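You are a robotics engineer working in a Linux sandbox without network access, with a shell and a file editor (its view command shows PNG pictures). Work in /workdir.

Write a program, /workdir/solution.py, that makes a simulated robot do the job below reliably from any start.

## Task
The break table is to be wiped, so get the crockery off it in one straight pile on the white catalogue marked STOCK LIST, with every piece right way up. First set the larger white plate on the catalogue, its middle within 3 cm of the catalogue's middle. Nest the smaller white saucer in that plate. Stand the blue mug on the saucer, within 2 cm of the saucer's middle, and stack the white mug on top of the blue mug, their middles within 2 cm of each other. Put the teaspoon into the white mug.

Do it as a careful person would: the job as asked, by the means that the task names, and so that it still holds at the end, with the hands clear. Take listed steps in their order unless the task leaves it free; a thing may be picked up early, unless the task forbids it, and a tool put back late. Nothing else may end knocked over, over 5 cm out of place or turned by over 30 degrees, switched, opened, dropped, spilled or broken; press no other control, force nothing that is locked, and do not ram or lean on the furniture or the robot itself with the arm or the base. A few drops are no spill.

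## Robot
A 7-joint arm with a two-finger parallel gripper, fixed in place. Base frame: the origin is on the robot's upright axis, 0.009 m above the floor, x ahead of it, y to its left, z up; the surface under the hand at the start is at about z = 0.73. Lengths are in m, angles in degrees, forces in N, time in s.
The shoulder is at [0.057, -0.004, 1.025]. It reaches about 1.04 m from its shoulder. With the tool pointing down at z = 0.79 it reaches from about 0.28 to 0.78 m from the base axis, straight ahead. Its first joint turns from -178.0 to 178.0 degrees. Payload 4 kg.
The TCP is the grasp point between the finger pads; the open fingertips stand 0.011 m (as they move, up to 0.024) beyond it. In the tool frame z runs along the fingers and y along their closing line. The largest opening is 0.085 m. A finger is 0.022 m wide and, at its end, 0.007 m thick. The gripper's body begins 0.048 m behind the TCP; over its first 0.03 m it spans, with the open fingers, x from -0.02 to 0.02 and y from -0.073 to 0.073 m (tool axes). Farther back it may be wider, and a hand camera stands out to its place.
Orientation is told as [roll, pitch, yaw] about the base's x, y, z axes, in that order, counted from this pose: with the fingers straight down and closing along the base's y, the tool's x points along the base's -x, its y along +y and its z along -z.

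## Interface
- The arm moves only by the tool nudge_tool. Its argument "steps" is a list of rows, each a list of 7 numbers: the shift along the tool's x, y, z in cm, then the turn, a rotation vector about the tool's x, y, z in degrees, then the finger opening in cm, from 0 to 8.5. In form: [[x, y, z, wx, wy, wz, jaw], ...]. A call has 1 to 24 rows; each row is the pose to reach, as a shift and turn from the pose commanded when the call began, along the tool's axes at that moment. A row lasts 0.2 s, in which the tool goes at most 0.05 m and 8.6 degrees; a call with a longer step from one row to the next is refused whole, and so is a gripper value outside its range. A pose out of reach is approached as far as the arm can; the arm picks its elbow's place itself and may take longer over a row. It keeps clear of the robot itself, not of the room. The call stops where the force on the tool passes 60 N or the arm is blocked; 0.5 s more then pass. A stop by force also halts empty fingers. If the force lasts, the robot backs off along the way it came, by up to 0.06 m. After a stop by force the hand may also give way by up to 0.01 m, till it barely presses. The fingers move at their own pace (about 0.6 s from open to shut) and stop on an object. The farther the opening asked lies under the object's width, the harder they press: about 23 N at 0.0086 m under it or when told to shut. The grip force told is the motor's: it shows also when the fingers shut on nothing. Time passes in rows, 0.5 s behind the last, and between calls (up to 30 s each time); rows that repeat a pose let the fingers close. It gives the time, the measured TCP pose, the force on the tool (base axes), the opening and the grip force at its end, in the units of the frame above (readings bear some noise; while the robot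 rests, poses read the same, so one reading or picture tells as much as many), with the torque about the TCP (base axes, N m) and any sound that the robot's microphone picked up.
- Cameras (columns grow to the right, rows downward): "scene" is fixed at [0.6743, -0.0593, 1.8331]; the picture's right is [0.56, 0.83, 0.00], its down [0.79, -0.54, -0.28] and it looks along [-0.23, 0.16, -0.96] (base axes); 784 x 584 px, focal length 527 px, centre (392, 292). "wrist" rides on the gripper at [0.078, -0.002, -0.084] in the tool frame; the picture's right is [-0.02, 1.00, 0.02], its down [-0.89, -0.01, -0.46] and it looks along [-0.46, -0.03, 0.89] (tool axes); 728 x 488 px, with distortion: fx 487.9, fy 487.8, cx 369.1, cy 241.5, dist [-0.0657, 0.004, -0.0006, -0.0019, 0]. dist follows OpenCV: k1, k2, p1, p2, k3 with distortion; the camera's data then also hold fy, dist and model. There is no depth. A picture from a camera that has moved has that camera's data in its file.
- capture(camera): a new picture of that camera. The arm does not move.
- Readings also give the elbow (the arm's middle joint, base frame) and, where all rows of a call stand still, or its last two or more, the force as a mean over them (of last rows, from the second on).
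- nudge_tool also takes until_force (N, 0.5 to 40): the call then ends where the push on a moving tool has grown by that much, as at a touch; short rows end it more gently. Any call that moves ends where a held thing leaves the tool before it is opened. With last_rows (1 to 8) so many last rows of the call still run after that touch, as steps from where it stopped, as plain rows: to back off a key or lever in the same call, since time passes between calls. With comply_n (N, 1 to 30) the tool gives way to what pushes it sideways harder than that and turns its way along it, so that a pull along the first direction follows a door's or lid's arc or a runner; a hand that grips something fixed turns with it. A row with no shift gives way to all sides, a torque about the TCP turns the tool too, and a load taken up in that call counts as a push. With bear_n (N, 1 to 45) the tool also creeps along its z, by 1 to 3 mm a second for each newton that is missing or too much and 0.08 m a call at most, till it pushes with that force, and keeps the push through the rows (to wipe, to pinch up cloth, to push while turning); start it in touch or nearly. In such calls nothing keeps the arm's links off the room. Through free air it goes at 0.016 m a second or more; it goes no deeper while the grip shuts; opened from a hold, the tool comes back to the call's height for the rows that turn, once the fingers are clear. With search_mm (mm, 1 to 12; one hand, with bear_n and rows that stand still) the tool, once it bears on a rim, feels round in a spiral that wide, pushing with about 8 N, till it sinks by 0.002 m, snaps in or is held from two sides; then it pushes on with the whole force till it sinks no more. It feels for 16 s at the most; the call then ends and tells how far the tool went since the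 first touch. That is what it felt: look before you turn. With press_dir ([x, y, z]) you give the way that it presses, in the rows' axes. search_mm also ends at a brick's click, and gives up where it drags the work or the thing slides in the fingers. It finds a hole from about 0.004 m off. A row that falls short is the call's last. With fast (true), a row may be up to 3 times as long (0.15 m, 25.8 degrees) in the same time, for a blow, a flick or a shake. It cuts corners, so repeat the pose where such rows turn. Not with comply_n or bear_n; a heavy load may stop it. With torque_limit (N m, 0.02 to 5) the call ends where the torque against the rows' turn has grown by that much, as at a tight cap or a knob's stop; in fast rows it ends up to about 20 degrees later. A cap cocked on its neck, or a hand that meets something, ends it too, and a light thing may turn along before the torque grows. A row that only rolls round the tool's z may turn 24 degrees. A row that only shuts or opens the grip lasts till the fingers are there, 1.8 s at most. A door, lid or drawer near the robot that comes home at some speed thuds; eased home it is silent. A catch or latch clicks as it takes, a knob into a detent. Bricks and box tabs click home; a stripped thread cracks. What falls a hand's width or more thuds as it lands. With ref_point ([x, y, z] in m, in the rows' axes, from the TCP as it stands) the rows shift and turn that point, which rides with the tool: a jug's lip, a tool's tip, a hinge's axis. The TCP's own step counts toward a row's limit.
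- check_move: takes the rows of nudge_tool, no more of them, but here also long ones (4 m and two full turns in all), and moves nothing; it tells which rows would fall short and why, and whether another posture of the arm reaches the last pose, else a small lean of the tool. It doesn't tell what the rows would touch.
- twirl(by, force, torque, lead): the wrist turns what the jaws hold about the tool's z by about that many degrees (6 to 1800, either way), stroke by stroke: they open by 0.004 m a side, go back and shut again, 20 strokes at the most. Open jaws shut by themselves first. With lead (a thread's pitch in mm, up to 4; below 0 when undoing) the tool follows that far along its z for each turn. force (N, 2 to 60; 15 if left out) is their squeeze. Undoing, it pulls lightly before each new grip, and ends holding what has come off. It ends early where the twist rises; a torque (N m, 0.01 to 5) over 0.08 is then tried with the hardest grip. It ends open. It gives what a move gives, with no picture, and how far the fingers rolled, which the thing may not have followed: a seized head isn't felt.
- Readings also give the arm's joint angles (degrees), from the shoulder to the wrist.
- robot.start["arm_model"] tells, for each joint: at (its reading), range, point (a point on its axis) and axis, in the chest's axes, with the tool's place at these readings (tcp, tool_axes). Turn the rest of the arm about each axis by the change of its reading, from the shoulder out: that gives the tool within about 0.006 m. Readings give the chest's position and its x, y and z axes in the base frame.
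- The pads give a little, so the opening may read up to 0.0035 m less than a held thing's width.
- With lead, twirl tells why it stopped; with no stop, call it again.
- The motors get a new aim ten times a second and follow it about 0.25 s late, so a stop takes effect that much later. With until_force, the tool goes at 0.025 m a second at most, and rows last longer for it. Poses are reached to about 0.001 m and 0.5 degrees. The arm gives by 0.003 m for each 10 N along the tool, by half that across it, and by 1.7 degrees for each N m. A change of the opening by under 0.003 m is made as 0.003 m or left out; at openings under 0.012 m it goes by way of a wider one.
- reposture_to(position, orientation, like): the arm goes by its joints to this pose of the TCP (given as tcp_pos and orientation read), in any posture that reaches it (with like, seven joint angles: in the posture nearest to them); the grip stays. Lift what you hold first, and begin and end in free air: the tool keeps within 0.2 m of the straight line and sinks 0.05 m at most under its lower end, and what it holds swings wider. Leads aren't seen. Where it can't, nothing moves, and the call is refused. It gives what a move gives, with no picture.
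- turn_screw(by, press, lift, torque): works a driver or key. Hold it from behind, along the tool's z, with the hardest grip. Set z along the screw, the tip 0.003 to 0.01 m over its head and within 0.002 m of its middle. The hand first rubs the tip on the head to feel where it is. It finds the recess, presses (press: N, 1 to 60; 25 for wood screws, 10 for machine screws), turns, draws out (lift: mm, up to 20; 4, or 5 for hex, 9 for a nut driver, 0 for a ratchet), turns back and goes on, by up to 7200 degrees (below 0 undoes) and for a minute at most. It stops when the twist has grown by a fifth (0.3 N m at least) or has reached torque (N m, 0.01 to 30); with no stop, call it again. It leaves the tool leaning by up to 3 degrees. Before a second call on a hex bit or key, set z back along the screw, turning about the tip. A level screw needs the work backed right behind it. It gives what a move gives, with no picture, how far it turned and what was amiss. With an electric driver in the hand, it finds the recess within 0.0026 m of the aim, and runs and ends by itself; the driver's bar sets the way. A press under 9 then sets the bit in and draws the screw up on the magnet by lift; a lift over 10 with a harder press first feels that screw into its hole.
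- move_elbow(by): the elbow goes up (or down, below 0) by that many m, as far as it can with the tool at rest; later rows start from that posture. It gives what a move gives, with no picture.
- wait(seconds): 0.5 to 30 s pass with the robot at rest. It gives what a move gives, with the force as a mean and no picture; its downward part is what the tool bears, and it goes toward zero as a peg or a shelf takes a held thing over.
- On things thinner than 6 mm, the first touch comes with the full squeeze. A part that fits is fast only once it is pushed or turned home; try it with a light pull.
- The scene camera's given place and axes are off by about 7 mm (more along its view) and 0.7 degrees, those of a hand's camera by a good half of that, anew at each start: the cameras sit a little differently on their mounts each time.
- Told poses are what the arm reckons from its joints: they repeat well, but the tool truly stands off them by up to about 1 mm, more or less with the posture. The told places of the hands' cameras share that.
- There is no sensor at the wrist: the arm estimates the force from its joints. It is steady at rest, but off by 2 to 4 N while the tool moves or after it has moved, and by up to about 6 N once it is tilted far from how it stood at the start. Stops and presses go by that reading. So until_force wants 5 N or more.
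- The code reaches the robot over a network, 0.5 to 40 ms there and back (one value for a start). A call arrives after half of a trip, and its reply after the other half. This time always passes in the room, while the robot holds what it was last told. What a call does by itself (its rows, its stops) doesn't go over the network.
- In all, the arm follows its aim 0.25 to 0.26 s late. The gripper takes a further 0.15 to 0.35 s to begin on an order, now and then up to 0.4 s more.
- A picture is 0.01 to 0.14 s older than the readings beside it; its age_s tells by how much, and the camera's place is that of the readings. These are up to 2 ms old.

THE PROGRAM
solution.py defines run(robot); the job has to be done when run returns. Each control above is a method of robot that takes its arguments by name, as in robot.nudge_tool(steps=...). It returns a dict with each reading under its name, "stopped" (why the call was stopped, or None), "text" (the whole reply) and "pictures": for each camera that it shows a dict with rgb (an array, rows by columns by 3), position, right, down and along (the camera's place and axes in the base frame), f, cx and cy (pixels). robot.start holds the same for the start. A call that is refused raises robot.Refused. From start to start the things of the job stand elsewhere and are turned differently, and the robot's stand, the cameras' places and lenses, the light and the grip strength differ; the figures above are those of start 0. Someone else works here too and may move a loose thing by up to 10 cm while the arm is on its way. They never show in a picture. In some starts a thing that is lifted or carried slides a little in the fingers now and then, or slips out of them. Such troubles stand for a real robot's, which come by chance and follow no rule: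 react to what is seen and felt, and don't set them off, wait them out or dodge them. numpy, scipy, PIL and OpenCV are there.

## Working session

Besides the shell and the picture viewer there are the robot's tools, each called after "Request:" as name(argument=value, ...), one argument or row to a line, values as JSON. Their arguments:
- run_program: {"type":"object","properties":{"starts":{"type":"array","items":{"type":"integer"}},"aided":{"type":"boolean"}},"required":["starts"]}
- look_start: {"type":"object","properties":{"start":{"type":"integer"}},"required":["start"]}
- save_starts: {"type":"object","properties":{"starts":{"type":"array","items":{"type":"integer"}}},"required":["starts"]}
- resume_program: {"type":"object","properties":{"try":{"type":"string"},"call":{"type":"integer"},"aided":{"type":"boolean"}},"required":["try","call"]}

Start 0 reads:
time_s: 0.0
tcp_pos: [0.4589, 0.0291, 1.1095]
orientation: [0.0, 0.0, 0.1]
contact_force: [0.0, 0.0, 0.0]
moment: [0.0, 0.0, 0.0]
opening: 0.0852
gripper_force: 0.0
joint angles: [-40.2, 23.4, -67.6, 79.9, 21.6, 90.6, 154.6]
elbow: [0.1781, -0.1111, 1.413]
chest position: [-0.0001, 0.0, 1.0249]
chest axes: [[1.0, 0.0004, 0.0], [-0.0004, 1.0, 0.0], [0.0, 0.0, 1.0]]
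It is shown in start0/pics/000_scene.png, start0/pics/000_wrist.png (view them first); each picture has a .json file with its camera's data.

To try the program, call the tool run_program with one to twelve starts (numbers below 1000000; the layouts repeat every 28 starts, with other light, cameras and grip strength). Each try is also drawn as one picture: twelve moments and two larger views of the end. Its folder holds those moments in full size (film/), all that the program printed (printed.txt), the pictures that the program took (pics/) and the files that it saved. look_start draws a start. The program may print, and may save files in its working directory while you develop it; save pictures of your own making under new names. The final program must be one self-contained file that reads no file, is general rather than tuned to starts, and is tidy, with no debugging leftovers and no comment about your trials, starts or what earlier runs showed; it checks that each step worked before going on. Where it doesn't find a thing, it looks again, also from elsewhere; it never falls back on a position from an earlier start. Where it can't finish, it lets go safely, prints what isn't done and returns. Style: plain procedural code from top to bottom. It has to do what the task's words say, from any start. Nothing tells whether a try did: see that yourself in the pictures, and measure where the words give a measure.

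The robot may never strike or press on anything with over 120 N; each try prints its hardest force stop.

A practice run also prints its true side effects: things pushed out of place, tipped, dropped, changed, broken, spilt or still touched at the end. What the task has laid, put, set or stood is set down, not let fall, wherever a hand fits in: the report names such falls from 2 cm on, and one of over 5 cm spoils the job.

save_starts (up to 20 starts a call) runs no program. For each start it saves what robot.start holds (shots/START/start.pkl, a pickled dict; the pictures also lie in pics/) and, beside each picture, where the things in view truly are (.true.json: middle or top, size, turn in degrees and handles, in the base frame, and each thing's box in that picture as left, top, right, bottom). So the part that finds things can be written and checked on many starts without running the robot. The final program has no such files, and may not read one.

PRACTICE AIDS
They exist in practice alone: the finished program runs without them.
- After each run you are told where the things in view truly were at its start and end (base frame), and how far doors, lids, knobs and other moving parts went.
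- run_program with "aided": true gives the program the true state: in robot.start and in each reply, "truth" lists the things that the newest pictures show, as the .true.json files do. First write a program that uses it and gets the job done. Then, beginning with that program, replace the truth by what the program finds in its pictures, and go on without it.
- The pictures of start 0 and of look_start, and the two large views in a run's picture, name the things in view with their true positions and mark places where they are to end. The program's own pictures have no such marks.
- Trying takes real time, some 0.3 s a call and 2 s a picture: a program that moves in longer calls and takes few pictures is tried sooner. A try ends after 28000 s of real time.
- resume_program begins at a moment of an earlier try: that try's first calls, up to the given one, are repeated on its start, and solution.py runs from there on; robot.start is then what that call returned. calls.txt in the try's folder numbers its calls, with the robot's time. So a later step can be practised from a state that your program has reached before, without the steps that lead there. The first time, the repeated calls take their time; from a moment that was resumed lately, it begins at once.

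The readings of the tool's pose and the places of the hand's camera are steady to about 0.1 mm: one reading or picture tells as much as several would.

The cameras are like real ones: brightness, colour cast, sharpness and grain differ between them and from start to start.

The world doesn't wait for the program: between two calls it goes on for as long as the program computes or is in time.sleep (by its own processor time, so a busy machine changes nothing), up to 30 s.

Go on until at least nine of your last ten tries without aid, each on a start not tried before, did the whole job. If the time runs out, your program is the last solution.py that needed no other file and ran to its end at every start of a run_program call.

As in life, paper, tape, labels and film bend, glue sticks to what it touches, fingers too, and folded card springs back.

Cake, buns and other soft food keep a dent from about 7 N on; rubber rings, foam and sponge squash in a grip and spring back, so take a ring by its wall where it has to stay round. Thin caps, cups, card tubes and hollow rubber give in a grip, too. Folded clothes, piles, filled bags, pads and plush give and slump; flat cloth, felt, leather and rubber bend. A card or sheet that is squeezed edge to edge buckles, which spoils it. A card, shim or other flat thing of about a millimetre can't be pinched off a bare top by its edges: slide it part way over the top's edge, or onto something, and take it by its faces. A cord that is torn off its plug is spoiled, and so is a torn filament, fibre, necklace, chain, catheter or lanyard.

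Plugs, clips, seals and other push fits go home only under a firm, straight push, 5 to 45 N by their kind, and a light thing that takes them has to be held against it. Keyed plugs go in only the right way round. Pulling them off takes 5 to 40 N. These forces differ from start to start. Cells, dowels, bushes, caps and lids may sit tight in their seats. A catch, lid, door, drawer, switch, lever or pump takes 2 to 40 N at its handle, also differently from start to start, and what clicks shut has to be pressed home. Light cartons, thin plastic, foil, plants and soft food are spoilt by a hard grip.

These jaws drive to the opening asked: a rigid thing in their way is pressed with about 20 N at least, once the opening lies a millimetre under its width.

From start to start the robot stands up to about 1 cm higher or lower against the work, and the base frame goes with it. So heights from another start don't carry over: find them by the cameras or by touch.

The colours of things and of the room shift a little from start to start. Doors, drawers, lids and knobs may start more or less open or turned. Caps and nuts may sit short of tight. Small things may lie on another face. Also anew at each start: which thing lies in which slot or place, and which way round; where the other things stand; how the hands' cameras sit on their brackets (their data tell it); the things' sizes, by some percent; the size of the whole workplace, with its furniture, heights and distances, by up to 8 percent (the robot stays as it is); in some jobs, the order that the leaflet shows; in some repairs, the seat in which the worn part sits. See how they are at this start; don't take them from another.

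View /workdir/start0/pics/000_scene.png

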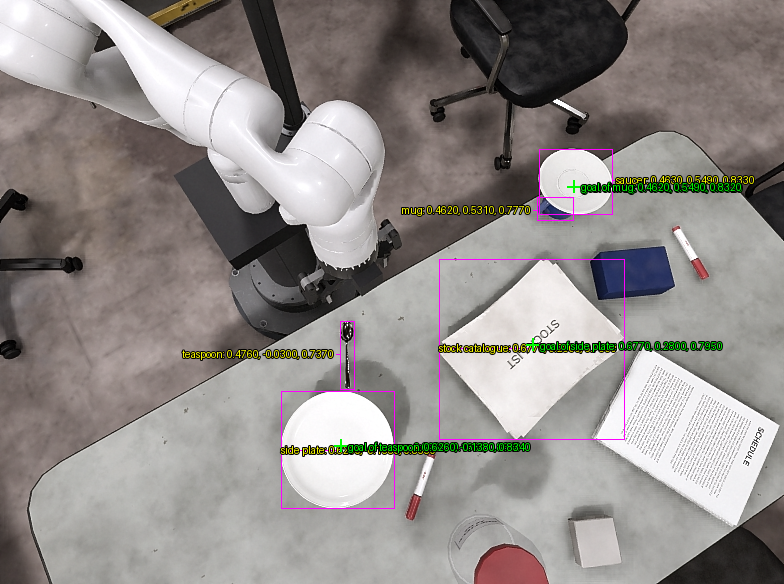

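View /workdir/start0/pics/000_wrist.png

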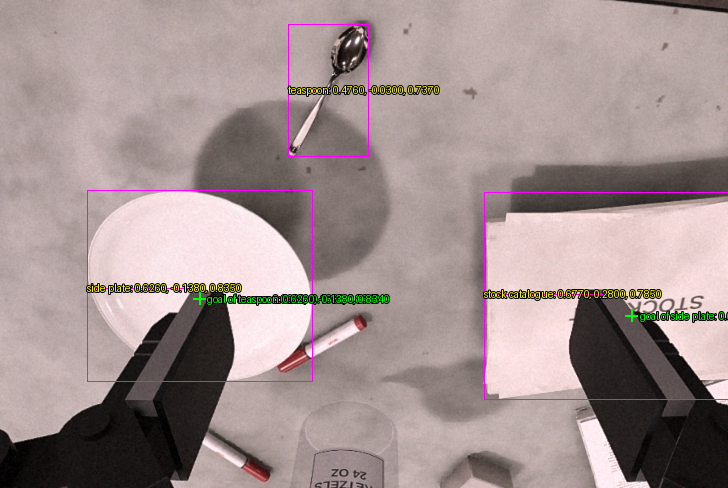

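```bash
cd /workdir; ls -laR . | head -50; cat start0/pics/*.json; nproc; free -g; python3 -V; pip list 2>/dev/null
```

```text
.:
total 16
drwxr-xr-x  4 agent agent 4096 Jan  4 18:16 .
drwxr-xr-x 22 root  root  4096 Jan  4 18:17 ..
drwxr-xr-x  2 agent agent 4096 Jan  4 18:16 pics
drwxr-xr-x  3 agent agent 4096 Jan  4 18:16 start0

./pics:
total 8
drwxr-xr-x 2 agent agent 4096 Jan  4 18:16 .
drwxr-xr-x 4 agent agent 4096 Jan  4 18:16 ..

./start0:
total 12
drwxr-xr-x 3 agent agent 4096 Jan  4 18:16 .
drwxr-xr-x 4 agent agent 4096 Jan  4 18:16 ..
drwxr-xr-x 2 agent agent 4096 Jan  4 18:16 pics

./start0/pics:
total 1140
drwxr-xr-x 2 agent agent   4096 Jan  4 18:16 .
drwxr-xr-x 3 agent agent   4096 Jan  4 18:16 ..
-rw-r--r-- 1 agent agent    196 Jan  1  1970 000_scene.json
-rw-r--r-- 1 agent agent 622164 Jan  1  1970 000_scene.png
-rw-r--r-- 1 agent agent    278 Jan  1  1970 000_wrist.json
-rw-r--r-- 1 agent agent 524339 Jan  1  1970 000_wrist.png
{"position": [0.6743, -0.0593, 1.8331], "right": [0.5637, 0.826, 0.0], "down": [0.794, -0.5419, -0.2756], "along": [-0.2277, 0.1554, -0.9613], "f": 526.7, "cx": 392.0, "cy": 292.0, "age_s": 0.029}{"position": [0.3821, 0.0277, 1.1947], "right": [0.0194, 0.9996, -0.022], "down": [0.8855, -0.0069, 0.4647], "along": [0.4644, -0.0285, -0.8852], "f": 487.9, "cx": 369.1, "cy": 241.5, "fy": 487.8, "dist": [-0.0657, 0.004, -0.0006, -0.0019, 0], "model": "radial", "age_s": 0.041}2
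               total        used        free      shared  buff/cache   available
Mem:               3           0           3           0           0           3
Swap:              0           0           0
Python 3.13.15
```

Request:
save_starts(
  starts=[0,1,2,3,4,5,6,7,8,9,10,11,12,13,14,15,16,17,18,19],
)

```text
shots/0: start.pkl, pics/000_scene.true.json, pics/000_wrist.true.json
shots/1: start.pkl, pics/000_scene.true.json, pics/000_wrist.true.json
shots/2: start.pkl, pics/000_scene.true.json, pics/000_wrist.true.json
shots/3: start.pkl, pics/000_scene.true.json, pics/000_wrist.true.json
shots/4: start.pkl, pics/000_scene.true.json, pics/000_wrist.true.json
shots/5: start.pkl, pics/000_scene.true.json, pics/000_wrist.true.json
shots/6: start.pkl, pics/000_scene.true.json, pics/000_wrist.true.json
shots/7: start.pkl, pics/000_scene.true.json, pics/000_wrist.true.json
shots/8: start.pkl, pics/000_scene.true.json, pics/000_wrist.true.json
shots/9: start.pkl, pics/000_scene.true.json, pics/000_wrist.true.json
shots/10: start.pkl, pics/000_scene.true.json, pics/000_wrist.true.json
shots/11: start.pkl, pics/000_scene.true.json, pics/000_wrist.true.json
shots/12: start.pkl, pics/000_scene.true.json, pics/000_wrist.true.json
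shots/13: start.pkl, pics/000_scene.true.json, pics/000_wrist.true.json
shots/14: start.pkl, pics/000_scene.true.json, pics/000_wrist.true.json
shots/15: start.pkl, pics/000_scene.true.json, pics/000_wrist.true.json
shots/16: start.pkl, pics/000_scene.true.json, pics/000_wrist.true.json
shots/17: start.pkl, pics/000_scene.true.json, pics/000_wrist.true.json
shots/18: start.pkl, pics/000_scene.true.json, pics/000_wrist.true.json
shots/19: start.pkl, pics/000_scene.true.json, pics/000_wrist.true.json
```

```bash
cd /workdir; ls -R shots | head -30; cat shots/0/pics/*.true.json; python3 -c "
import cv2,scipy,numpy,PIL;print(cv2.__version__,scipy.__version__,numpy.__version__,PIL.__version__)"; python3 -c "import matplotlib"; python3 -c "import torch"; python3 -c "import sklearn"; which gcc g++ cc
```

```text
shots:
0
1
10
11
12
13
14
15
16
17
18
19
2
3
4
5
6
7
8
9

shots/0:
pics
start.pkl

shots/0/pics:
000_scene.json
000_scene.png
000_scene.true.json
{"time_s": 0.0, "things": [{"name": "side plate", "centre": [0.626, -0.138, 0.835], "size": [0.2, 0.197, 0.02], "yaw": -92.0, "tilt": 0, "foot_top_z": [0.825, 0.845], "box": [281, 391, 394, 508]}, {"name": "stock catalogue", "centre": [0.677, 0.28, 0.785], "size": [0.3, 0.22, 0.012], "yaw": -84.0, "tilt": 0, "foot_top_z": [0.777, 0.792], "box": [439, 259, 624, 439]}, {"name": "saucer", "centre": [0.463, 0.549, 0.833], "size": [0.15, 0.148, 0.02], "yaw": -92.0, "tilt": 0, "foot_top_z": [0.823, 0.843], "box": [539, 149, 612, 214]}, {"name": "mug", "centre": [0.462, 0.531, 0.777], "size": [0.116, 0.078, 0.095], "yaw": -92.0, "tilt": 0, "foot_top_z": [0.73, 0.825], "handles": [[0.46, 0.477, 0.785]], "box": [537, 197, 573, 220]}, {"name": "teaspoon", "centre": [0.476, -0.03, 0.737], "size": [0.14, 0.029, 0.014], "yaw": 147.0, "tilt":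 0, "foot_top_z": [0.73, 0.744], "handles": [[0.492, -0.041, 0.737]], "box": [340, 321, 354, 389]}]}{"time_s": 0.0, "things": [{"name": "side plate", "centre": [0.626, -0.138, 0.835], "size": [0.2, 0.197, 0.02], "yaw": -92.0, "tilt": 0, "foot_top_z": [0.825, 0.845], "box": [87, 190, 312, 381]}, {"name": "stock catalogue", "centre": [0.677, 0.28, 0.785], "size": [0.3, 0.22, 0.012], "yaw": -84.0, "tilt": 0, "foot_top_z": [0.777, 0.792], "box": [484, 192, 746, 399]}, {"name": "saucer", "centre": [0.463, 0.549, 0.833], "size": [0.15, 0.148, 0.02], "yaw": -92.0, "tilt": 0, "foot_top_z": [0.823, 0.843]}, {"name": "mug", "centre": [0.462, 0.531, 0.777], "size": [0.116, 0.078, 0.095], "yaw": -92.0, "tilt": 0, "foot_top_z": [0.73, 0.825], "handles": [[0.46, 0.477, 0.785]]}, {"name": "teaspoon", "centre": [0.476, -0.03, 0.737], "size": [0.14, 0.029, 0.014], "yaw": 147.0, "tilt": 0, "foot_top_z": [0.73, 0.744], "handles": [[0.492, -0.041, 0.737]], "box": [288, 24, 368, 156]}]}4.12.0 1.16.1 2.3.5 12.3.0Traceback (most recent call last):
  File "<string>", line 1, in <module>
    import matplotlib
ModuleNotFoundError: No module named 'matplotlib'
Traceback (most recent call last):
  File "<string>", line 1, in <module>
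    import torch
ModuleNotFoundError: No module named 'torch'
Traceback (most recent call last):
  File "<string>", line 1, in <module>
    import sklearn
ModuleNotFoundError: No module named 'sklearn'
which: no gcc in (/usr/local/sbin:/usr/local/bin:/usr/sbin:/usr/bin:/sbin:/bin)
which: no g++ in (/usr/local/sbin:/usr/local/bin:/usr/sbin:/usr/bin:/sbin:/bin)
which: no cc in (/usr/local/sbin:/usr/local/bin:/usr/sbin:/usr/bin:/sbin:/bin)
```

Request:
save_starts(
  starts=[20,21,22,23,24,25,26,27,28,29,30,31,32,33,34,35,36,37,38,39],
)

```text
shots/20: start.pkl, pics/000_scene.true.json, pics/000_wrist.true.json
shots/21: start.pkl, pics/000_scene.true.json, pics/000_wrist.true.json
shots/22: start.pkl, pics/000_scene.true.json, pics/000_wrist.true.json
shots/23: start.pkl, pics/000_scene.true.json, pics/000_wrist.true.json
shots/24: start.pkl, pics/000_scene.true.json, pics/000_wrist.true.json
shots/25: start.pkl, pics/000_scene.true.json, pics/000_wrist.true.json
shots/26: start.pkl, pics/000_scene.true.json, pics/000_wrist.true.json
shots/27: start.pkl, pics/000_scene.true.json, pics/000_wrist.true.json
shots/28: start.pkl, pics/000_scene.true.json, pics/000_wrist.true.json
shots/29: start.pkl, pics/000_scene.true.json, pics/000_wrist.true.json
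shots/30: start.pkl, pics/000_scene.true.json, pics/000_wrist.true.json
shots/31: start.pkl, pics/000_scene.true.json, pics/000_wrist.true.json
shots/32: start.pkl, pics/000_scene.true.json, pics/000_wrist.true.json
shots/33: start.pkl, pics/000_scene.true.json, pics/000_wrist.true.json
shots/34: start.pkl, pics/000_scene.true.json, pics/000_wrist.true.json
shots/35: start.pkl, pics/000_scene.true.json, pics/000_wrist.true.json
shots/36: start.pkl, pics/000_scene.true.json, pics/000_wrist.true.json
shots/37: start.pkl, pics/000_scene.true.json, pics/000_wrist.true.json
shots/38: start.pkl, pics/000_scene.true.json, pics/000_wrist.true.json
shots/39: start.pkl, pics/000_scene.true.json, pics/000_wrist.true.json
```

```bash
cd /workdir; mkdir -p dev; cat > dev/mont.py <<'E'
import cv2,sys,numpy as np
def mont(ims,cols,scale=1):
    ims=[cv2.resize(i,None,fx=scale,fy=scale,interpolation=cv2.INTER_AREA if scale<1 else cv2.INTER_CUBIC) for i in ims]
    h=max(i.shape[0] for i in ims);w=max(i.shape[1] for i in ims)
    rows=(len(ims)+cols-1)//cols
    o=np.zeros((rows*h,cols*w,3),np.uint8)
    for k,i in enumerate(ims):
        if i.ndim==2:i=cv2.cvtColor(i,cv2.COLOR_GRAY2BGR)
        o[k//cols*h:k//cols*h+i.shape[0],k%cols*w:k%cols*w+i.shape[1]]=i
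    return o
E
python3 - <<'E'
import sys;sys.path.insert(0,'dev')
from mont import *
import pickle
for g in range(5):
    ims=[]
    for s in range(g*6,g*6+6):
        i=cv2.imread(f'shots/{s}/pics/000_scene.png');cv2.putText(i,str(s),(10,30),0,1,(0,255,255),2);ims.append(i)
    cv2.imwrite(f'dev/m{g}.png',mont(ims,3,0.85))
d=pickle.load(open('shots/0/start.pkl','rb'))
for k,v in d.items():
    if k!='pictures':print(k,v)
print({k:v for k,v in d['pictures']['wrist'].items() if k!='rgb'})
E
```

```text
stopped None
text time_s: 0.0
tcp_pos: [0.4589, 0.0291, 1.1095]
orientation: [0.0, 0.0, 0.1]
contact_force: [0.0, 0.0, 0.0]
moment: [0.0, 0.0, 0.0]
opening: 0.0852
gripper_force: 0.0
joint angles: [-40.2, 23.4, -67.6, 79.9, 21.6, 90.6, 154.6]
elbow: [0.1781, -0.1111, 1.413]
chest position: [-0.0001, 0.0, 1.0249]
chest axes: [[1.0, 0.0004, 0.0], [-0.0004, 1.0, 0.0], [0.0, 0.0, 1.0]]
time_s 0.0
tcp_pos [0.4589, 0.0291, 1.1095]
orientation [0.0, 0.0, 0.1]
contact_force [0.0, 0.0, 0.0]
moment [0.0, 0.0, 0.0]
opening 0.0852
gripper_force 0.0
joint angles [-40.2, 23.4, -67.6, 79.9, 21.6, 90.6, 154.6]
elbow [0.1781, -0.1111, 1.413]
chest position [-0.0001, 0.0, 1.0249]
chest axes [[1.0, 0.0004, 0.0], [-0.0004, 1.0, 0.0], [0.0, 0.0, 1.0]]
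arm_model {'at': [-40.17, 23.43, -67.63, 79.94, 21.58, 90.64, 154.63], 'range': [[-175.0, 175.0], [-126.0, 126.0], [-175.0, 175.0], [2.0, 145.0], [-175.0, 175.0], [-117.0, 117.0], [-175.0, 175.0]], 'point': [[0.06, 0.0, -0.1284], [0.0565, -0.0041, 0.0], [0.1163, -0.0629, 0.193], [0.1777, -0.1116, 0.3884], [0.3634, -0.0168, 0.3931], [0.459, 0.0288, 0.3943], [0.4589, 0.029, 0.2269]], 'axis': [[0.0, 0.0, 1.0], [0.645, 0.7641, 0.0], [-0.3039, 0.2565, -0.9175], [-0.4028, 0.8382, 0.3677], [-0.9032, -0.4291, -0.0113], [-0.4292, 0.9032, 0.0], [-0.0001, 0.0, 1.0]], 'slides': [False, False, False, False, False, False, False], 'tcp': [0.4589, 0.029, 0.0848], 'tool_axes': [[-1.0, -0.0007, -0.0001], [-0.0007, 1.0, 0.0], [0.0001, 0.0, -1.0]]}
{'position': array([0.3821, 0.0277, 1.1947]), 'right': array([ 0.0194,  0.9996, -0.022 ]), 'down': array([ 0.8855, -0.0069,  0.4647]), 'along': array([ 0.4644, -0.0285, -0.8852]), 'f': 487.9, 'cx': 369.1, 'cy': 241.5, 'fy': 487.8, 'dist': array([-0.0657,  0.004 , -0.0006, -0.0019,  0.    ]), 'model': 'radial', 'age_s': 0.041}
```

View /workdir/dev/m0.png

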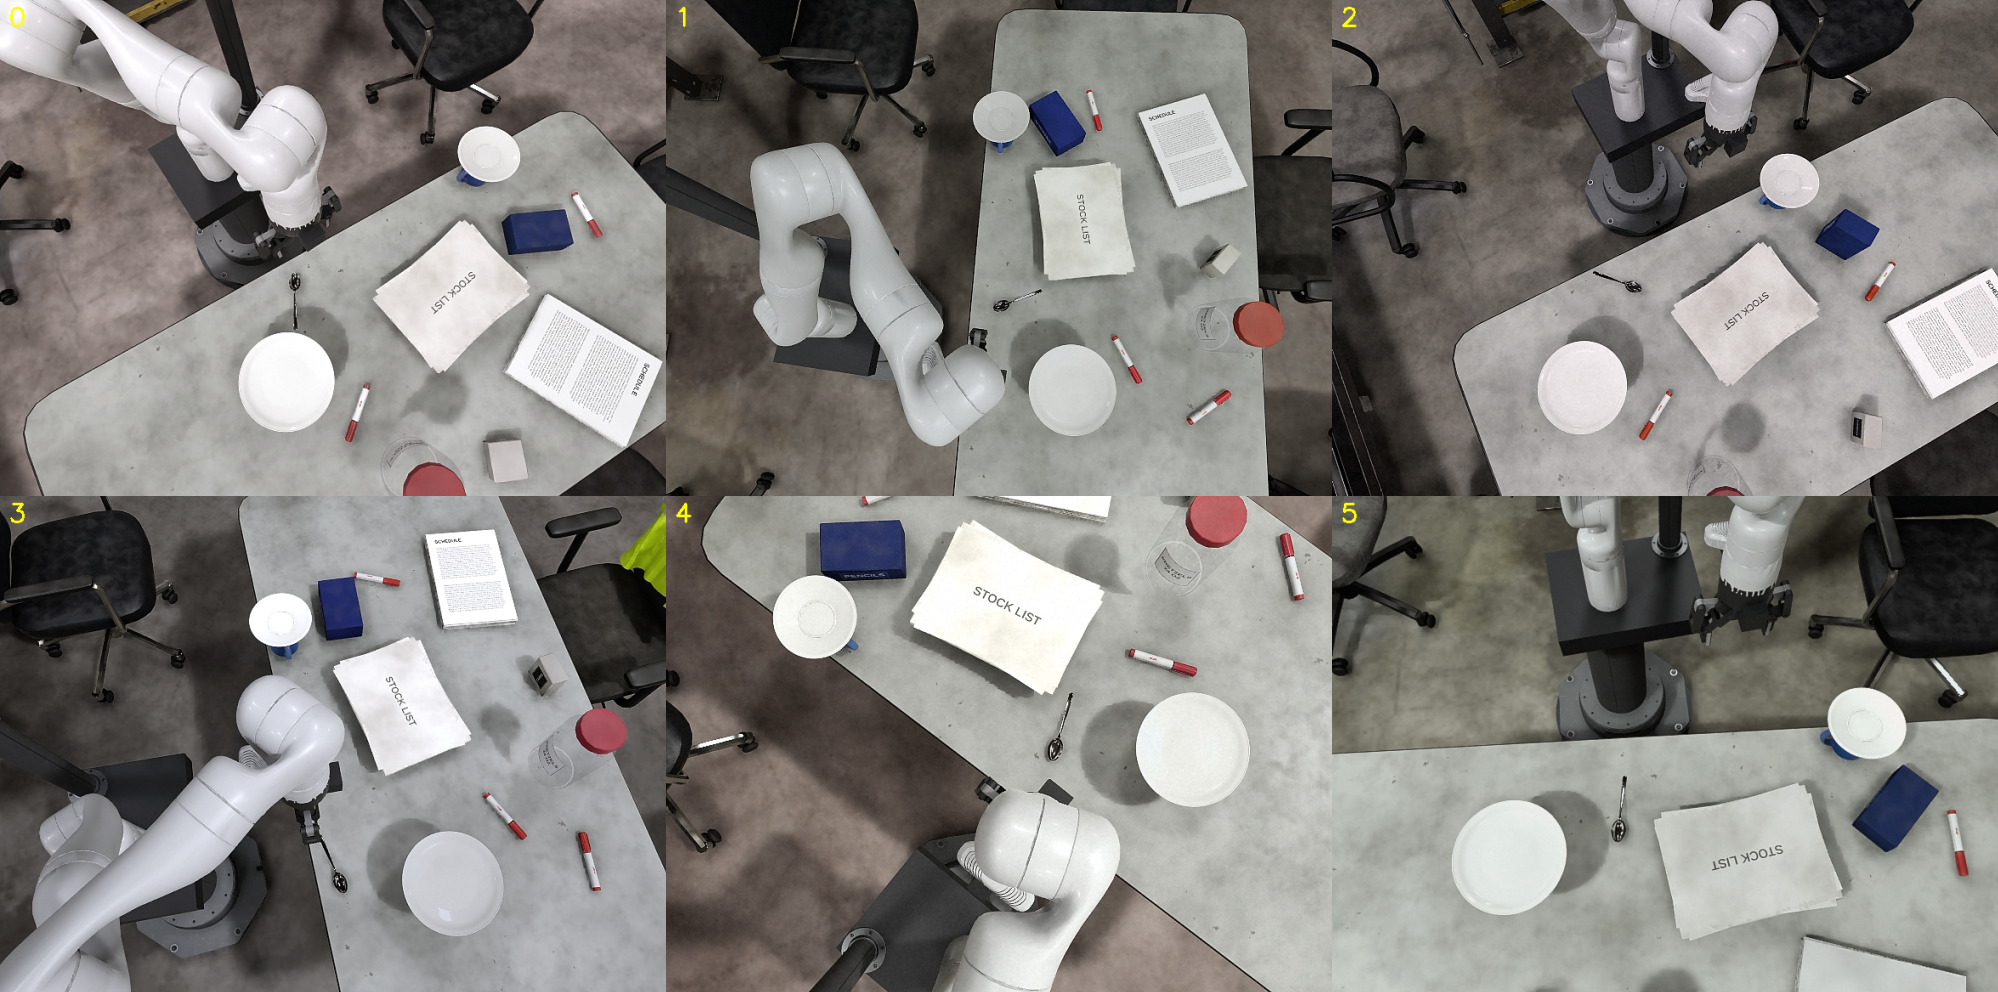

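View /workdir/dev/m1.png

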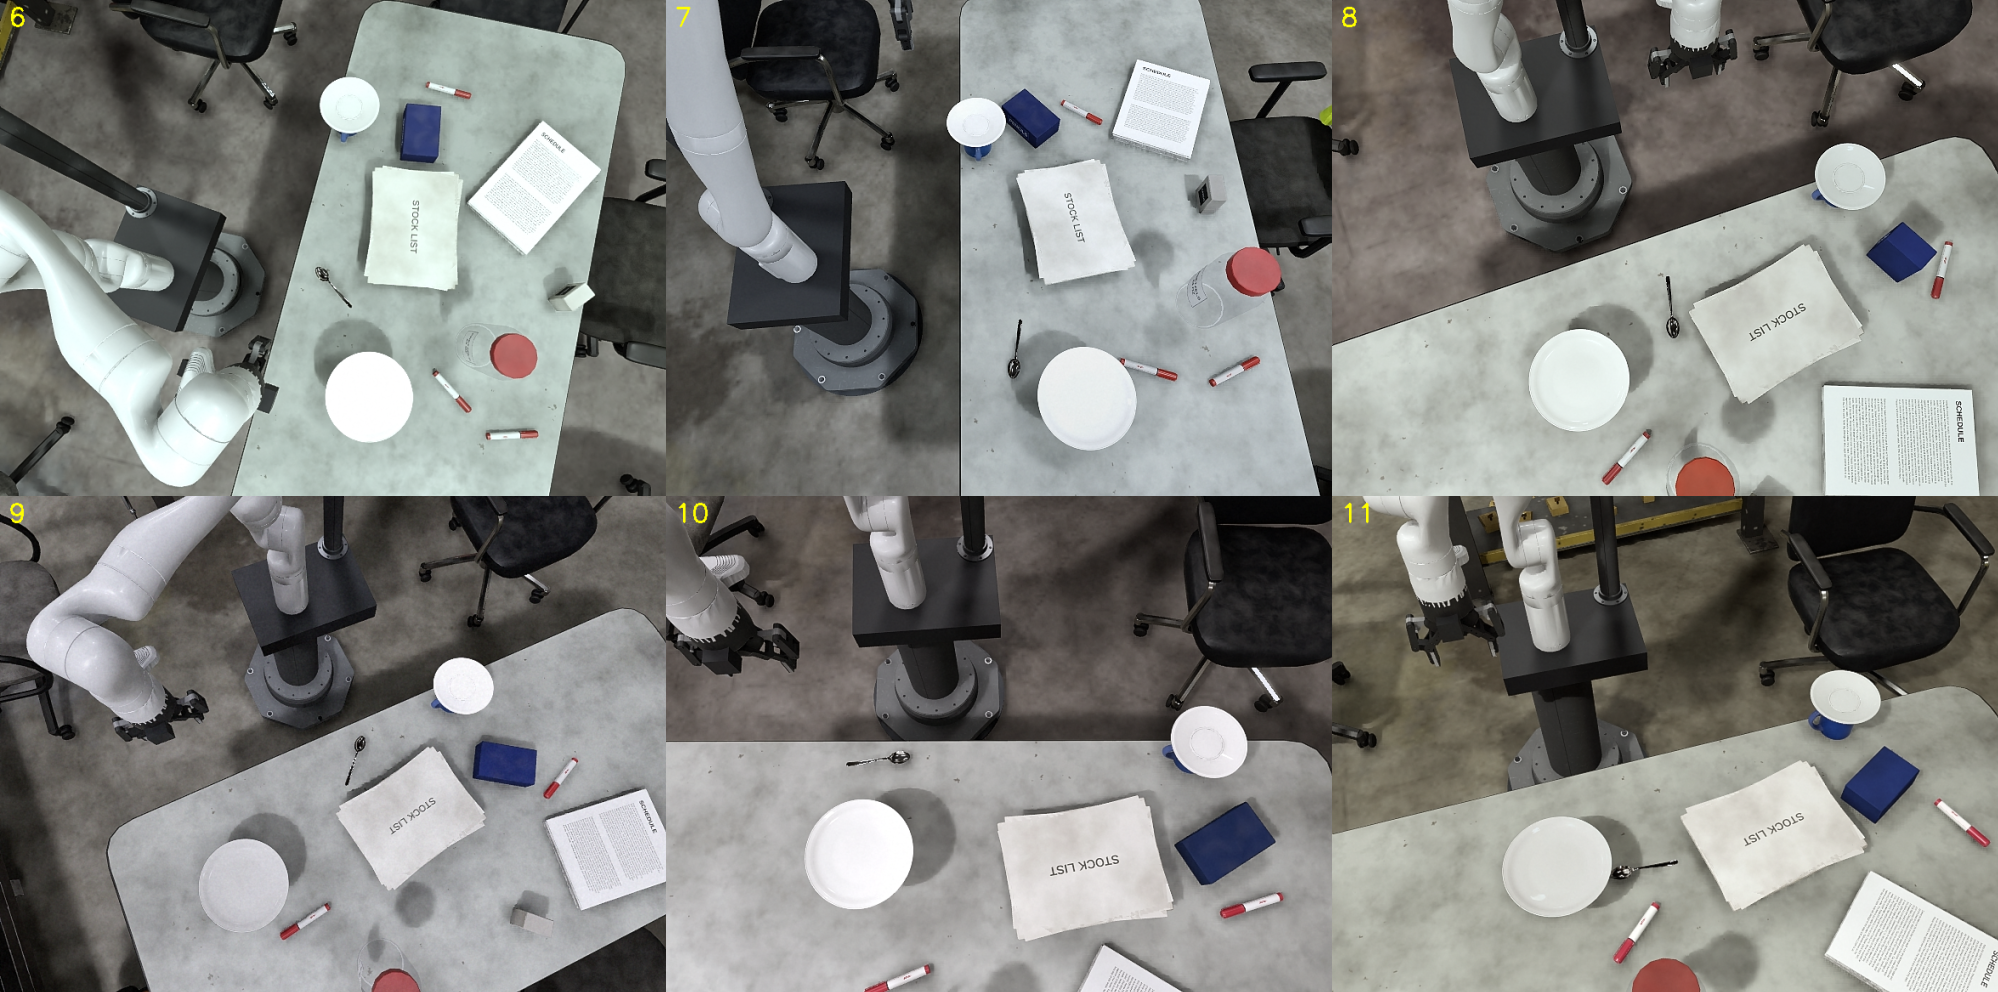

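```bash
cd /workdir; python3 - <<'E'
import json,pickle
for s in range(40):
    T={}
    for c in('scene','wrist'):
        for t in json.load(open(f'shots/{s}/pics/000_{c}.true.json'))['things']:
            T[(t['name'],tuple(t['centre']))]=t
    print(s,' | '.join(f"{t['name'][:6]} {t['centre'][:2]} {t['size']} y{t['yaw']:.0f} t{t['tilt']} {t['foot_top_z']}".replace(', ',',').replace('0.','.') for k,t in sorted(T.items())))
E
```

```text
0 mug [.462,.531] [.116,.078,.095] y-92 t0 [.73,.825] | saucer [.463,.549] [.15,.148,.02] y-92 t0 [.823,.843] | side p [.626,-.138] [.2,.197,.02] y-92 t0 [.825,.845] | stock  [.677,.28] [.3,.22,.012] y-84 t0 [.777,.792] | teaspo [.476,-.03] [.14,.029,.014] y147 t0 [.73,.744]
1 mug [.412,.563] [.116,.078,.095] y-84 t0 [.74,.835] | mug [.67,-.094] [.116,.078,.095] y-84 t0 [.74,.835] | saucer [.411,.581] [.15,.148,.02] y-84 t0 [.833,.854] | side p [.668,-.077] [.2,.197,.02] y-84 t0 [.835,.855] | stock  [.661,.345] [.3,.22,.012] y-76 t0 [.787,.802] | teaspo [.52,.119] [.14,.029,.014] y-151 t0 [.74,.754]
2 marker [.743,-.047] [.204,.133,.051] y-81 t0 [.753,.804] | mug [.525,.219] [.118,.08,.097] y-89 t0 [.753,.85] | mug [.727,-.474] [.118,.08,.097] y-89 t0 [.753,.85] | saucer [.525,.237] [.153,.151,.02] y-89 t0 [.848,.869] | side p [.727,-.456] [.204,.201,.02] y-89 t0 [.85,.871] | stock  [.758,-.026] [.306,.225,.012] y-81 t0 [.801,.817] | teaspo [.522,-.277] [.143,.029,.014] y40 t0 [.753,.768]
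3 mug [.433,.452] [.113,.076,.093] y-85 t0 [.727,.82] | mug [.677,-.192] [.113,.076,.093] y-85 t0 [.727,.82] | saucer [.432,.47] [.146,.144,.02] y-85 t0 [.818,.838] | side p [.675,-.174] [.195,.192,.02] y-85 t0 [.82,.839] | stock  [.673,.237] [.293,.215,.012] y-77 t0 [.773,.788] | teaspo [.455,-.087] [.136,.028,.014] y-76 t0 [.727,.741]
4 mug [.395,.604] [.119,.08,.098] y-86 t0 [.76,.858] | mug [.638,-.079] [.119,.08,.098] y-86 t0 [.76,.858] | saucer [.394,.622] [.154,.152,.021] y-86 t0 [.856,.877] | side p [.637,-.061] [.205,.202,.021] y-86 t0 [.858,.878] | stock  [.643,.372] [.308,.226,.012] y-78 t0 [.808,.824] | teaspo [.537,.144] [.143,.029,.015] y-158 t0 [.76,.775]
5 marker [.705,.136] [.2,.13,.05] y-88 t0 [.731,.781] | mug [.523,.418] [.116,.078,.095] y-96 t0 [.731,.826] | mug [.642,-.278] [.116,.078,.095] y-96 t0 [.731,.826] | saucer [.525,.436] [.15,.148,.02] y-96 t0 [.824,.845] | side p [.644,-.26] [.2,.197,.02] y-96 t0 [.826,.846] | stock  [.722,.154] [.3,.22,.012] y-88 t0 [.779,.794] | teaspo [.568,-.057] [.14,.029,.014] y-16 t0 [.731,.746]
6 mug [.417,.552] [.118,.079,.097] y-83 t0 [.758,.854] | mug [.69,-.113] [.118,.079,.097] y-83 t0 [.758,.854] | saucer [.415,.57] [.153,.15,.02] y-83 t0 [.853,.873] | side p [.688,-.095] [.203,.2,.02] y-83 t0 [.854,.875] | stock  [.674,.334] [.305,.224,.012] y-75 t0 [.806,.821] | teaspo [.527,.121] [.142,.029,.014] y150 t0 [.758,.772]
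7 mug [.504,.29] [.112,.076,.092] y-91 t0 [.716,.808] | saucer [.505,.307] [.146,.143,.019] y-91 t0 [.806,.826] | side p [.679,-.355] [.194,.191,.019] y-91 t0 [.808,.827] | stock  [.719,.052] [.291,.213,.012] y-83 t0 [.761,.776] | teaspo [.557,-.234] [.135,.028,.014] y-104 t0 [.716,.729]
8 mug [.445,.626] [.113,.076,.092] y-83 t0 [.726,.818] | mug [.706,-.008] [.113,.076,.092] y-83 t0 [.726,.818] | saucer [.443,.644] [.146,.144,.019] y-83 t0 [.816,.837] | side p [.704,.009] [.194,.192,.019] y-83 t0 [.818,.838] | stock  [.69,.419] [.292,.214,.012] y-75 t0 [.772,.787] | teaspo [.597,.22] [.136,.028,.014] y-9 t0 [.726,.74]
9 mug [.494,.275] [.114,.077,.093] y-85 t0 [.732,.825] | mug [.733,-.376] [.114,.077,.093] y-85 t0 [.732,.825] | saucer [.493,.293] [.147,.145,.02] y-86 t1 [.823,.844] | side p [.732,-.359] [.196,.194,.02] y-85 t0 [.825,.845] | stock  [.734,.056] [.295,.216,.012] y-77 t0 [.778,.793] | teaspo [.549,-.013] [.137,.028,.014] y139 t0 [.732,.746]
10 mug [.515,.581] [.116,.078,.095] y-92 t0 [.73,.825] | mug [.677,-.107] [.116,.078,.095] y-92 t0 [.73,.825] | saucer [.516,.598] [.15,.148,.02] y-92 t0 [.823,.843] | side p [.678,-.089] [.2,.197,.02] y-92 t0 [.825,.845] | stock  [.73,.329] [.3,.22,.012] y-84 t0 [.777,.792] | teaspo [.47,-.075] [.14,.029,.014] y92 t0 [.73,.744]
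11 mug [.472,.56] [.114,.076,.093] y-86 t0 [.721,.814] | mug [.709,-.091] [.114,.076,.093] y-86 t0 [.721,.814] | saucer [.471,.577] [.147,.145,.02] y-85 t1 [.811,.833] | side p [.707,-.073] [.196,.193,.02] y-86 t0 [.814,.834] | stock  [.71,.34] [.294,.216,.012] y-78 t0 [.767,.782] | teaspo [.704,.084] [.137,.028,.014] y-90 t0 [.721,.735]
12 mug [.468,.568] [.119,.08,.097] y-92 t0 [.751,.848] | mug [.642,-.135] [.119,.08,.097] y-92 t0 [.751,.848] | saucer [.468,.586] [.154,.152,.021] y-92 t0 [.847,.867] | side p [.643,-.117] [.205,.202,.021] y-92 t0 [.848,.869] | stock  [.691,.313] [.308,.226,.012] y-84 t0 [.799,.815] | teaspo [.473,.238] [.143,.029,.015] y8 t0 [.751,.765]
13 mug [.483,.602] [.118,.079,.097] y-87 t0 [.742,.839] | mug [.713,-.078] [.118,.079,.097] y-87 t0 [.742,.839] | saucer [.482,.621] [.153,.15,.02] y-87 t0 [.837,.857] | side p [.712,-.06] [.203,.2,.02] y-87 t0 [.839,.859] | stock  [.725,.369] [.305,.224,.012] y-79 t0 [.79,.806] | teaspo [.503,.138] [.142,.029,.014] y-125 t0 [.742,.756]
14 mug [.453,.393] [.116,.078,.095] y-84 t0 [.743,.838] | mug [.718,-.262] [.116,.078,.095] y-84 t0 [.743,.838] | saucer [.452,.41] [.15,.148,.02] y-84 t0 [.836,.856] | side p [.716,-.244] [.2,.197,.02] y-84 t0 [.838,.858] | stock  [.704,.177] [.3,.22,.012] y-76 t0 [.79,.805] | teaspo [.593,-.036] [.14,.029,.014] y174 t0 [.743,.757]
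15 mug [.515,.529] [.118,.079,.097] y-90 t0 [.753,.849] | mug [.708,-.162] [.118,.079,.097] y-90 t0 [.753,.849] | saucer [.515,.548] [.153,.15,.02] y-90 t0 [.847,.868] | side p [.708,-.144] [.203,.2,.02] y-90 t0 [.849,.87] | stock  [.744,.283] [.305,.224,.012] y-82 t0 [.8,.816] | teaspo [.525,.199] [.142,.029,.014] y128 t0 [.753,.767]
16 mug [.52,.218] [.118,.08,.097] y-93 t0 [.762,.859] | mug [.677,-.486] [.118,.08,.097] y-93 t0 [.762,.859] | saucer [.521,.236] [.153,.151,.02] y-93 t0 [.857,.878] | side p [.678,-.467] [.204,.201,.02] y-93 t0 [.859,.879] | stock  [.737,-.041] [.306,.225,.012] y-85 t0 [.81,.826] | teaspo [.547,-.416] [.142,.029,.014] y-130 t0 [.762,.777]
17 mug [.468,.208] [.118,.079,.096] y-97 t0 [.744,.84] | mug [.579,-.501] [.118,.079,.096] y-97 t0 [.744,.84] | saucer [.471,.226] [.152,.15,.02] y-97 t0 [.838,.859] | side p [.581,-.483] [.203,.2,.02] y-97 t0 [.84,.861] | stock  [.667,-.063] [.305,.223,.012] y-89 t0 [.792,.807] | teaspo [.392,-.43] [.142,.029,.014] y113 t0 [.744,.758]
18 mug [.447,.229] [.113,.076,.092] y-89 t0 [.727,.819] | mug [.637,-.431] [.113,.076,.092] y-89 t0 [.727,.819] | saucer [.447,.246] [.146,.144,.019] y-90 t0 [.817,.837] | side p [.637,-.414] [.195,.192,.019] y-89 t0 [.819,.839] | stock  [.668,-.005] [.292,.214,.012] y-81 t0 [.772,.788] | teaspo [.479,-.083] [.136,.028,.014] y2 t0 [.727,.741]
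19 marker [.696,.113] [.195,.127,.049] y-78 t0 [.727,.775] | mug [.474,.353] [.113,.076,.093] y-86 t0 [.727,.819] | mug [.705,-.295] [.113,.076,.093] y-86 t0 [.727,.819] | saucer [.474,.37] [.146,.144,.019] y-86 t0 [.817,.838] | side p [.704,-.278] [.195,.192,.019] y-86 t0 [.819,.839] | stock  [.71,.133] [.292,.214,.012] y-78 t0 [.772,.788] | teaspo [.562,-.167] [.136,.028,.014] y156 t0 [.727,.74]
20 mug [.524,.317] [.116,.078,.095] y-91 t0 [.747,.842] | mug [.7,-.367] [.116,.078,.095] y-91 t0 [.747,.842] | saucer [.525,.335] [.15,.148,.02] y-91 t0 [.84,.861] | side p [.7,-.349] [.2,.197,.02] y-91 t0 [.842,.862] | stock  [.745,.071] [.3,.22,.012] y-83 t0 [.794,.81] | teaspo [.575,-.129] [.14,.029,.014] y116 t0 [.747,.761]
21 mug [.486,.301] [.113,.076,.093] y-94 t0 [.721,.814] | saucer [.487,.319] [.147,.145,.02] y-94 t1 [.812,.833] | side p [.623,-.359] [.196,.193,.02] y-94 t0 [.814,.834] | stock  [.688,.048] [.294,.215,.012] y-86 t0 [.767,.782] | teaspo [.542,-.197] [.137,.028,.014] y-175 t0 [.721,.735]
22 marker [.722,.371] [.195,.127,.049] y-84 t0 [.72,.769] | mug [.524,.632] [.113,.076,.093] y-92 t0 [.72,.813] | mug [.691,-.036] [.113,.076,.093] y-92 t0 [.72,.813] | saucer [.524,.649] [.146,.144,.02] y-91 t0 [.811,.831] | side p [.692,-.019] [.195,.192,.02] y-92 t0 [.813,.832] | stock  [.737,.39] [.293,.215,.012] y-83 t0 [.766,.781] | teaspo [.512,.152] [.136,.028,.014] y114 t0 [.72,.734]
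23 mug [.46,.436] [.112,.076,.092] y-83 t0 [.722,.814] | mug [.722,-.197] [.112,.076,.092] y-83 t0 [.722,.814] | saucer [.458,.454] [.146,.143,.019] y-83 t0 [.812,.832] | side p [.72,-.18] [.194,.191,.019] y-83 t0 [.814,.833] | stock  [.706,.229] [.291,.214,.012] y-75 t0 [.767,.783] | teaspo [.454,.179] [.135,.028,.014] y90 t0 [.722,.735]
24 mug [.514,.43] [.116,.078,.095] y-94 t0 [.733,.828] | mug [.655,-.262] [.116,.078,.095] y-94 t0 [.733,.828] | saucer [.516,.447] [.15,.148,.02] y-94 t0 [.826,.847] | side p [.656,-.244] [.2,.197,.02] y-94 t0 [.828,.848] | stock  [.721,.172] [.3,.22,.012] y-86 t0 [.78,.795] | teaspo [.526,-.089] [.14,.029,.014] y-174 t0 [.733,.747]
25 mug [.533,.547] [.118,.08,.097] y-93 t0 [.763,.86] | mug [.693,-.157] [.118,.08,.097] y-93 t0 [.763,.86] | saucer [.534,.565] [.153,.151,.02] y-93 t0 [.858,.879] | side p [.694,-.139] [.205,.201,.02] y-93 t0 [.86,.88] | stock  [.751,.288] [.307,.225,.012] y-85 t0 [.811,.827] | teaspo [.529,-.122] [.143,.029,.014] y160 t0 [.763,.777]
26 mug [.525,.225] [.116,.078,.095] y-96 t0 [.74,.835] | mug [.641,-.472] [.116,.078,.095] y-96 t0 [.74,.835] | saucer [.527,.242] [.15,.148,.02] y-96 t0 [.833,.854] | side p [.643,-.454] [.2,.197,.02] y-96 t0 [.835,.855] | stock  [.723,-.04] [.3,.22,.012] y-88 t0 [.787,.802] | teaspo [.576,-.311] [.14,.029,.014] y-115 t0 [.74,.754]
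27 mug [.461,.33] [.119,.08,.097] y-89 t0 [.757,.855] | saucer [.461,.348] [.154,.152,.021] y-89 t0 [.853,.874] | side p [.668,-.346] [.205,.202,.021] y-89 t0 [.855,.876] | stock  [.696,.086] [.308,.226,.012] y-81 t0 [.806,.822] | teaspo [.576,-.217] [.143,.029,.015] y28 t0 [.757,.772]
28 mug [.462,.531] [.116,.078,.095] y-92 t0 [.73,.825] | mug [.625,-.156] [.116,.078,.095] y-92 t0 [.73,.825] | saucer [.463,.549] [.15,.148,.02] y-92 t0 [.823,.843] | side p [.626,-.138] [.2,.197,.02] y-92 t0 [.825,.845] | stock  [.677,.28] [.3,.22,.012] y-84 t0 [.777,.792] | teaspo [.476,-.03] [.14,.029,.014] y147 t0 [.73,.744]
29 mug [.412,.563] [.116,.078,.095] y-84 t0 [.74,.835] | mug [.67,-.094] [.116,.078,.095] y-84 t0 [.74,.835] | saucer [.411,.581] [.15,.148,.02] y-84 t0 [.833,.854] | side p [.668,-.077] [.2,.197,.02] y-84 t0 [.835,.855] | stock  [.661,.345] [.3,.22,.012] y-76 t0 [.787,.802] | teaspo [.52,.119] [.14,.029,.014] y-151 t0 [.74,.754]
30 mug [.525,.219] [.118,.08,.097] y-89 t0 [.753,.85] | mug [.727,-.474] [.118,.08,.097] y-89 t0 [.753,.85] | saucer [.525,.237] [.153,.151,.02] y-89 t0 [.848,.869] | side p [.727,-.456] [.204,.201,.02] y-89 t0 [.85,.871] | stock  [.758,-.026] [.306,.225,.012] y-81 t0 [.801,.817] | teaspo [.522,-.277] [.143,.029,.014] y40 t0 [.753,.768]
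31 mug [.433,.452] [.113,.076,.093] y-85 t0 [.727,.82] | mug [.677,-.192] [.113,.076,.093] y-85 t0 [.727,.82] | saucer [.432,.47] [.146,.144,.02] y-85 t0 [.818,.838] | side p [.675,-.174] [.195,.192,.02] y-85 t0 [.82,.839] | stock  [.673,.237] [.293,.215,.012] y-77 t0 [.773,.788] | teaspo [.455,-.087] [.136,.028,.014] y-76 t0 [.727,.741]
32 mug [.395,.604] [.119,.08,.098] y-86 t0 [.76,.858] | mug [.638,-.079] [.119,.08,.098] y-86 t0 [.76,.858] | saucer [.393,.622] [.154,.152,.021] y-86 t0 [.856,.877] | side p [.637,-.061] [.205,.202,.021] y-86 t0 [.858,.878] | stock  [.643,.372] [.308,.226,.012] y-78 t0 [.808,.824] | teaspo [.536,.144] [.143,.029,.015] y-158 t0 [.76,.775]
33 mug [.523,.418] [.116,.078,.095] y-96 t0 [.731,.826] | mug [.642,-.278] [.116,.078,.095] y-96 t0 [.731,.826] | saucer [.525,.436] [.15,.148,.02] y-96 t0 [.824,.845] | side p [.644,-.26] [.2,.197,.02] y-96 t0 [.826,.846] | stock  [.722,.154] [.3,.22,.012] y-88 t0 [.779,.794] | teaspo [.568,-.057] [.14,.029,.014] y-16 t0 [.731,.746]
34 mug [.417,.552] [.118,.079,.097] y-83 t0 [.758,.854] | mug [.69,-.113] [.118,.079,.097] y-83 t0 [.758,.854] | saucer [.415,.57] [.153,.15,.02] y-83 t0 [.853,.873] | side p [.688,-.095] [.203,.2,.02] y-83 t0 [.854,.875] | stock  [.674,.334] [.305,.224,.012] y-75 t0 [.806,.821] | teaspo [.527,.121] [.142,.029,.014] y150 t0 [.758,.772]
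35 marker [.704,.033] [.194,.126,.049] y-83 t0 [.716,.764] | mug [.504,.29] [.112,.076,.092] y-91 t0 [.716,.808] | mug [.679,-.372] [.112,.076,.092] y-91 t0 [.716,.808] | saucer [.505,.307] [.146,.143,.019] y-91 t0 [.806,.826] | side p [.679,-.355] [.194,.191,.019] y-91 t0 [.808,.827] | stock  [.719,.052] [.291,.213,.012] y-83 t0 [.761,.776] | teaspo [.557,-.234] [.135,.028,.014] y-104 t0 [.716,.729]
36 mug [.445,.626] [.113,.076,.092] y-83 t0 [.726,.818] | mug [.706,-.008] [.113,.076,.092] y-83 t0 [.726,.818] | saucer [.443,.644] [.146,.144,.019] y-83 t0 [.816,.837] | side p [.704,.009] [.194,.192,.019] y-83 t0 [.818,.838] | stock  [.69,.419] [.292,.214,.012] y-75 t0 [.772,.787] | teaspo [.597,.22] [.136,.028,.014] y-9 t0 [.726,.74]
37 mug [.494,.275] [.114,.077,.093] y-85 t0 [.732,.825] | mug [.733,-.376] [.114,.077,.093] y-85 t0 [.732,.825] | saucer [.493,.293] [.147,.145,.02] y-86 t1 [.823,.844] | side p [.732,-.359] [.196,.194,.02] y-85 t0 [.825,.845] | stock  [.734,.056] [.295,.216,.012] y-77 t0 [.778,.793] | teaspo [.549,-.013] [.137,.028,.014] y139 t0 [.732,.746]
38 mug [.515,.581] [.116,.078,.095] y-92 t0 [.73,.825] | mug [.677,-.107] [.116,.078,.095] y-92 t0 [.73,.825] | saucer [.516,.598] [.15,.148,.02] y-92 t0 [.823,.843] | side p [.678,-.089] [.2,.197,.02] y-92 t0 [.825,.845] | stock  [.73,.329] [.3,.22,.012] y-84 t0 [.777,.792] | teaspo [.47,-.075] [.14,.029,.014] y92 t0 [.73,.744]
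39 mug [.472,.56] [.114,.076,.093] y-86 t0 [.721,.814] | mug [.709,-.091] [.114,.076,.093] y-86 t0 [.721,.814] | saucer [.471,.577] [.147,.145,.02] y-85 t1 [.811,.833] | side p [.707,-.073] [.196,.193,.02] y-86 t0 [.814,.834] | stock  [.71,.34] [.294,.216,.012] y-78 t0 [.767,.782] | teaspo [.704,.084] [.137,.028,.014] y-90 t0 [.721,.735]
```

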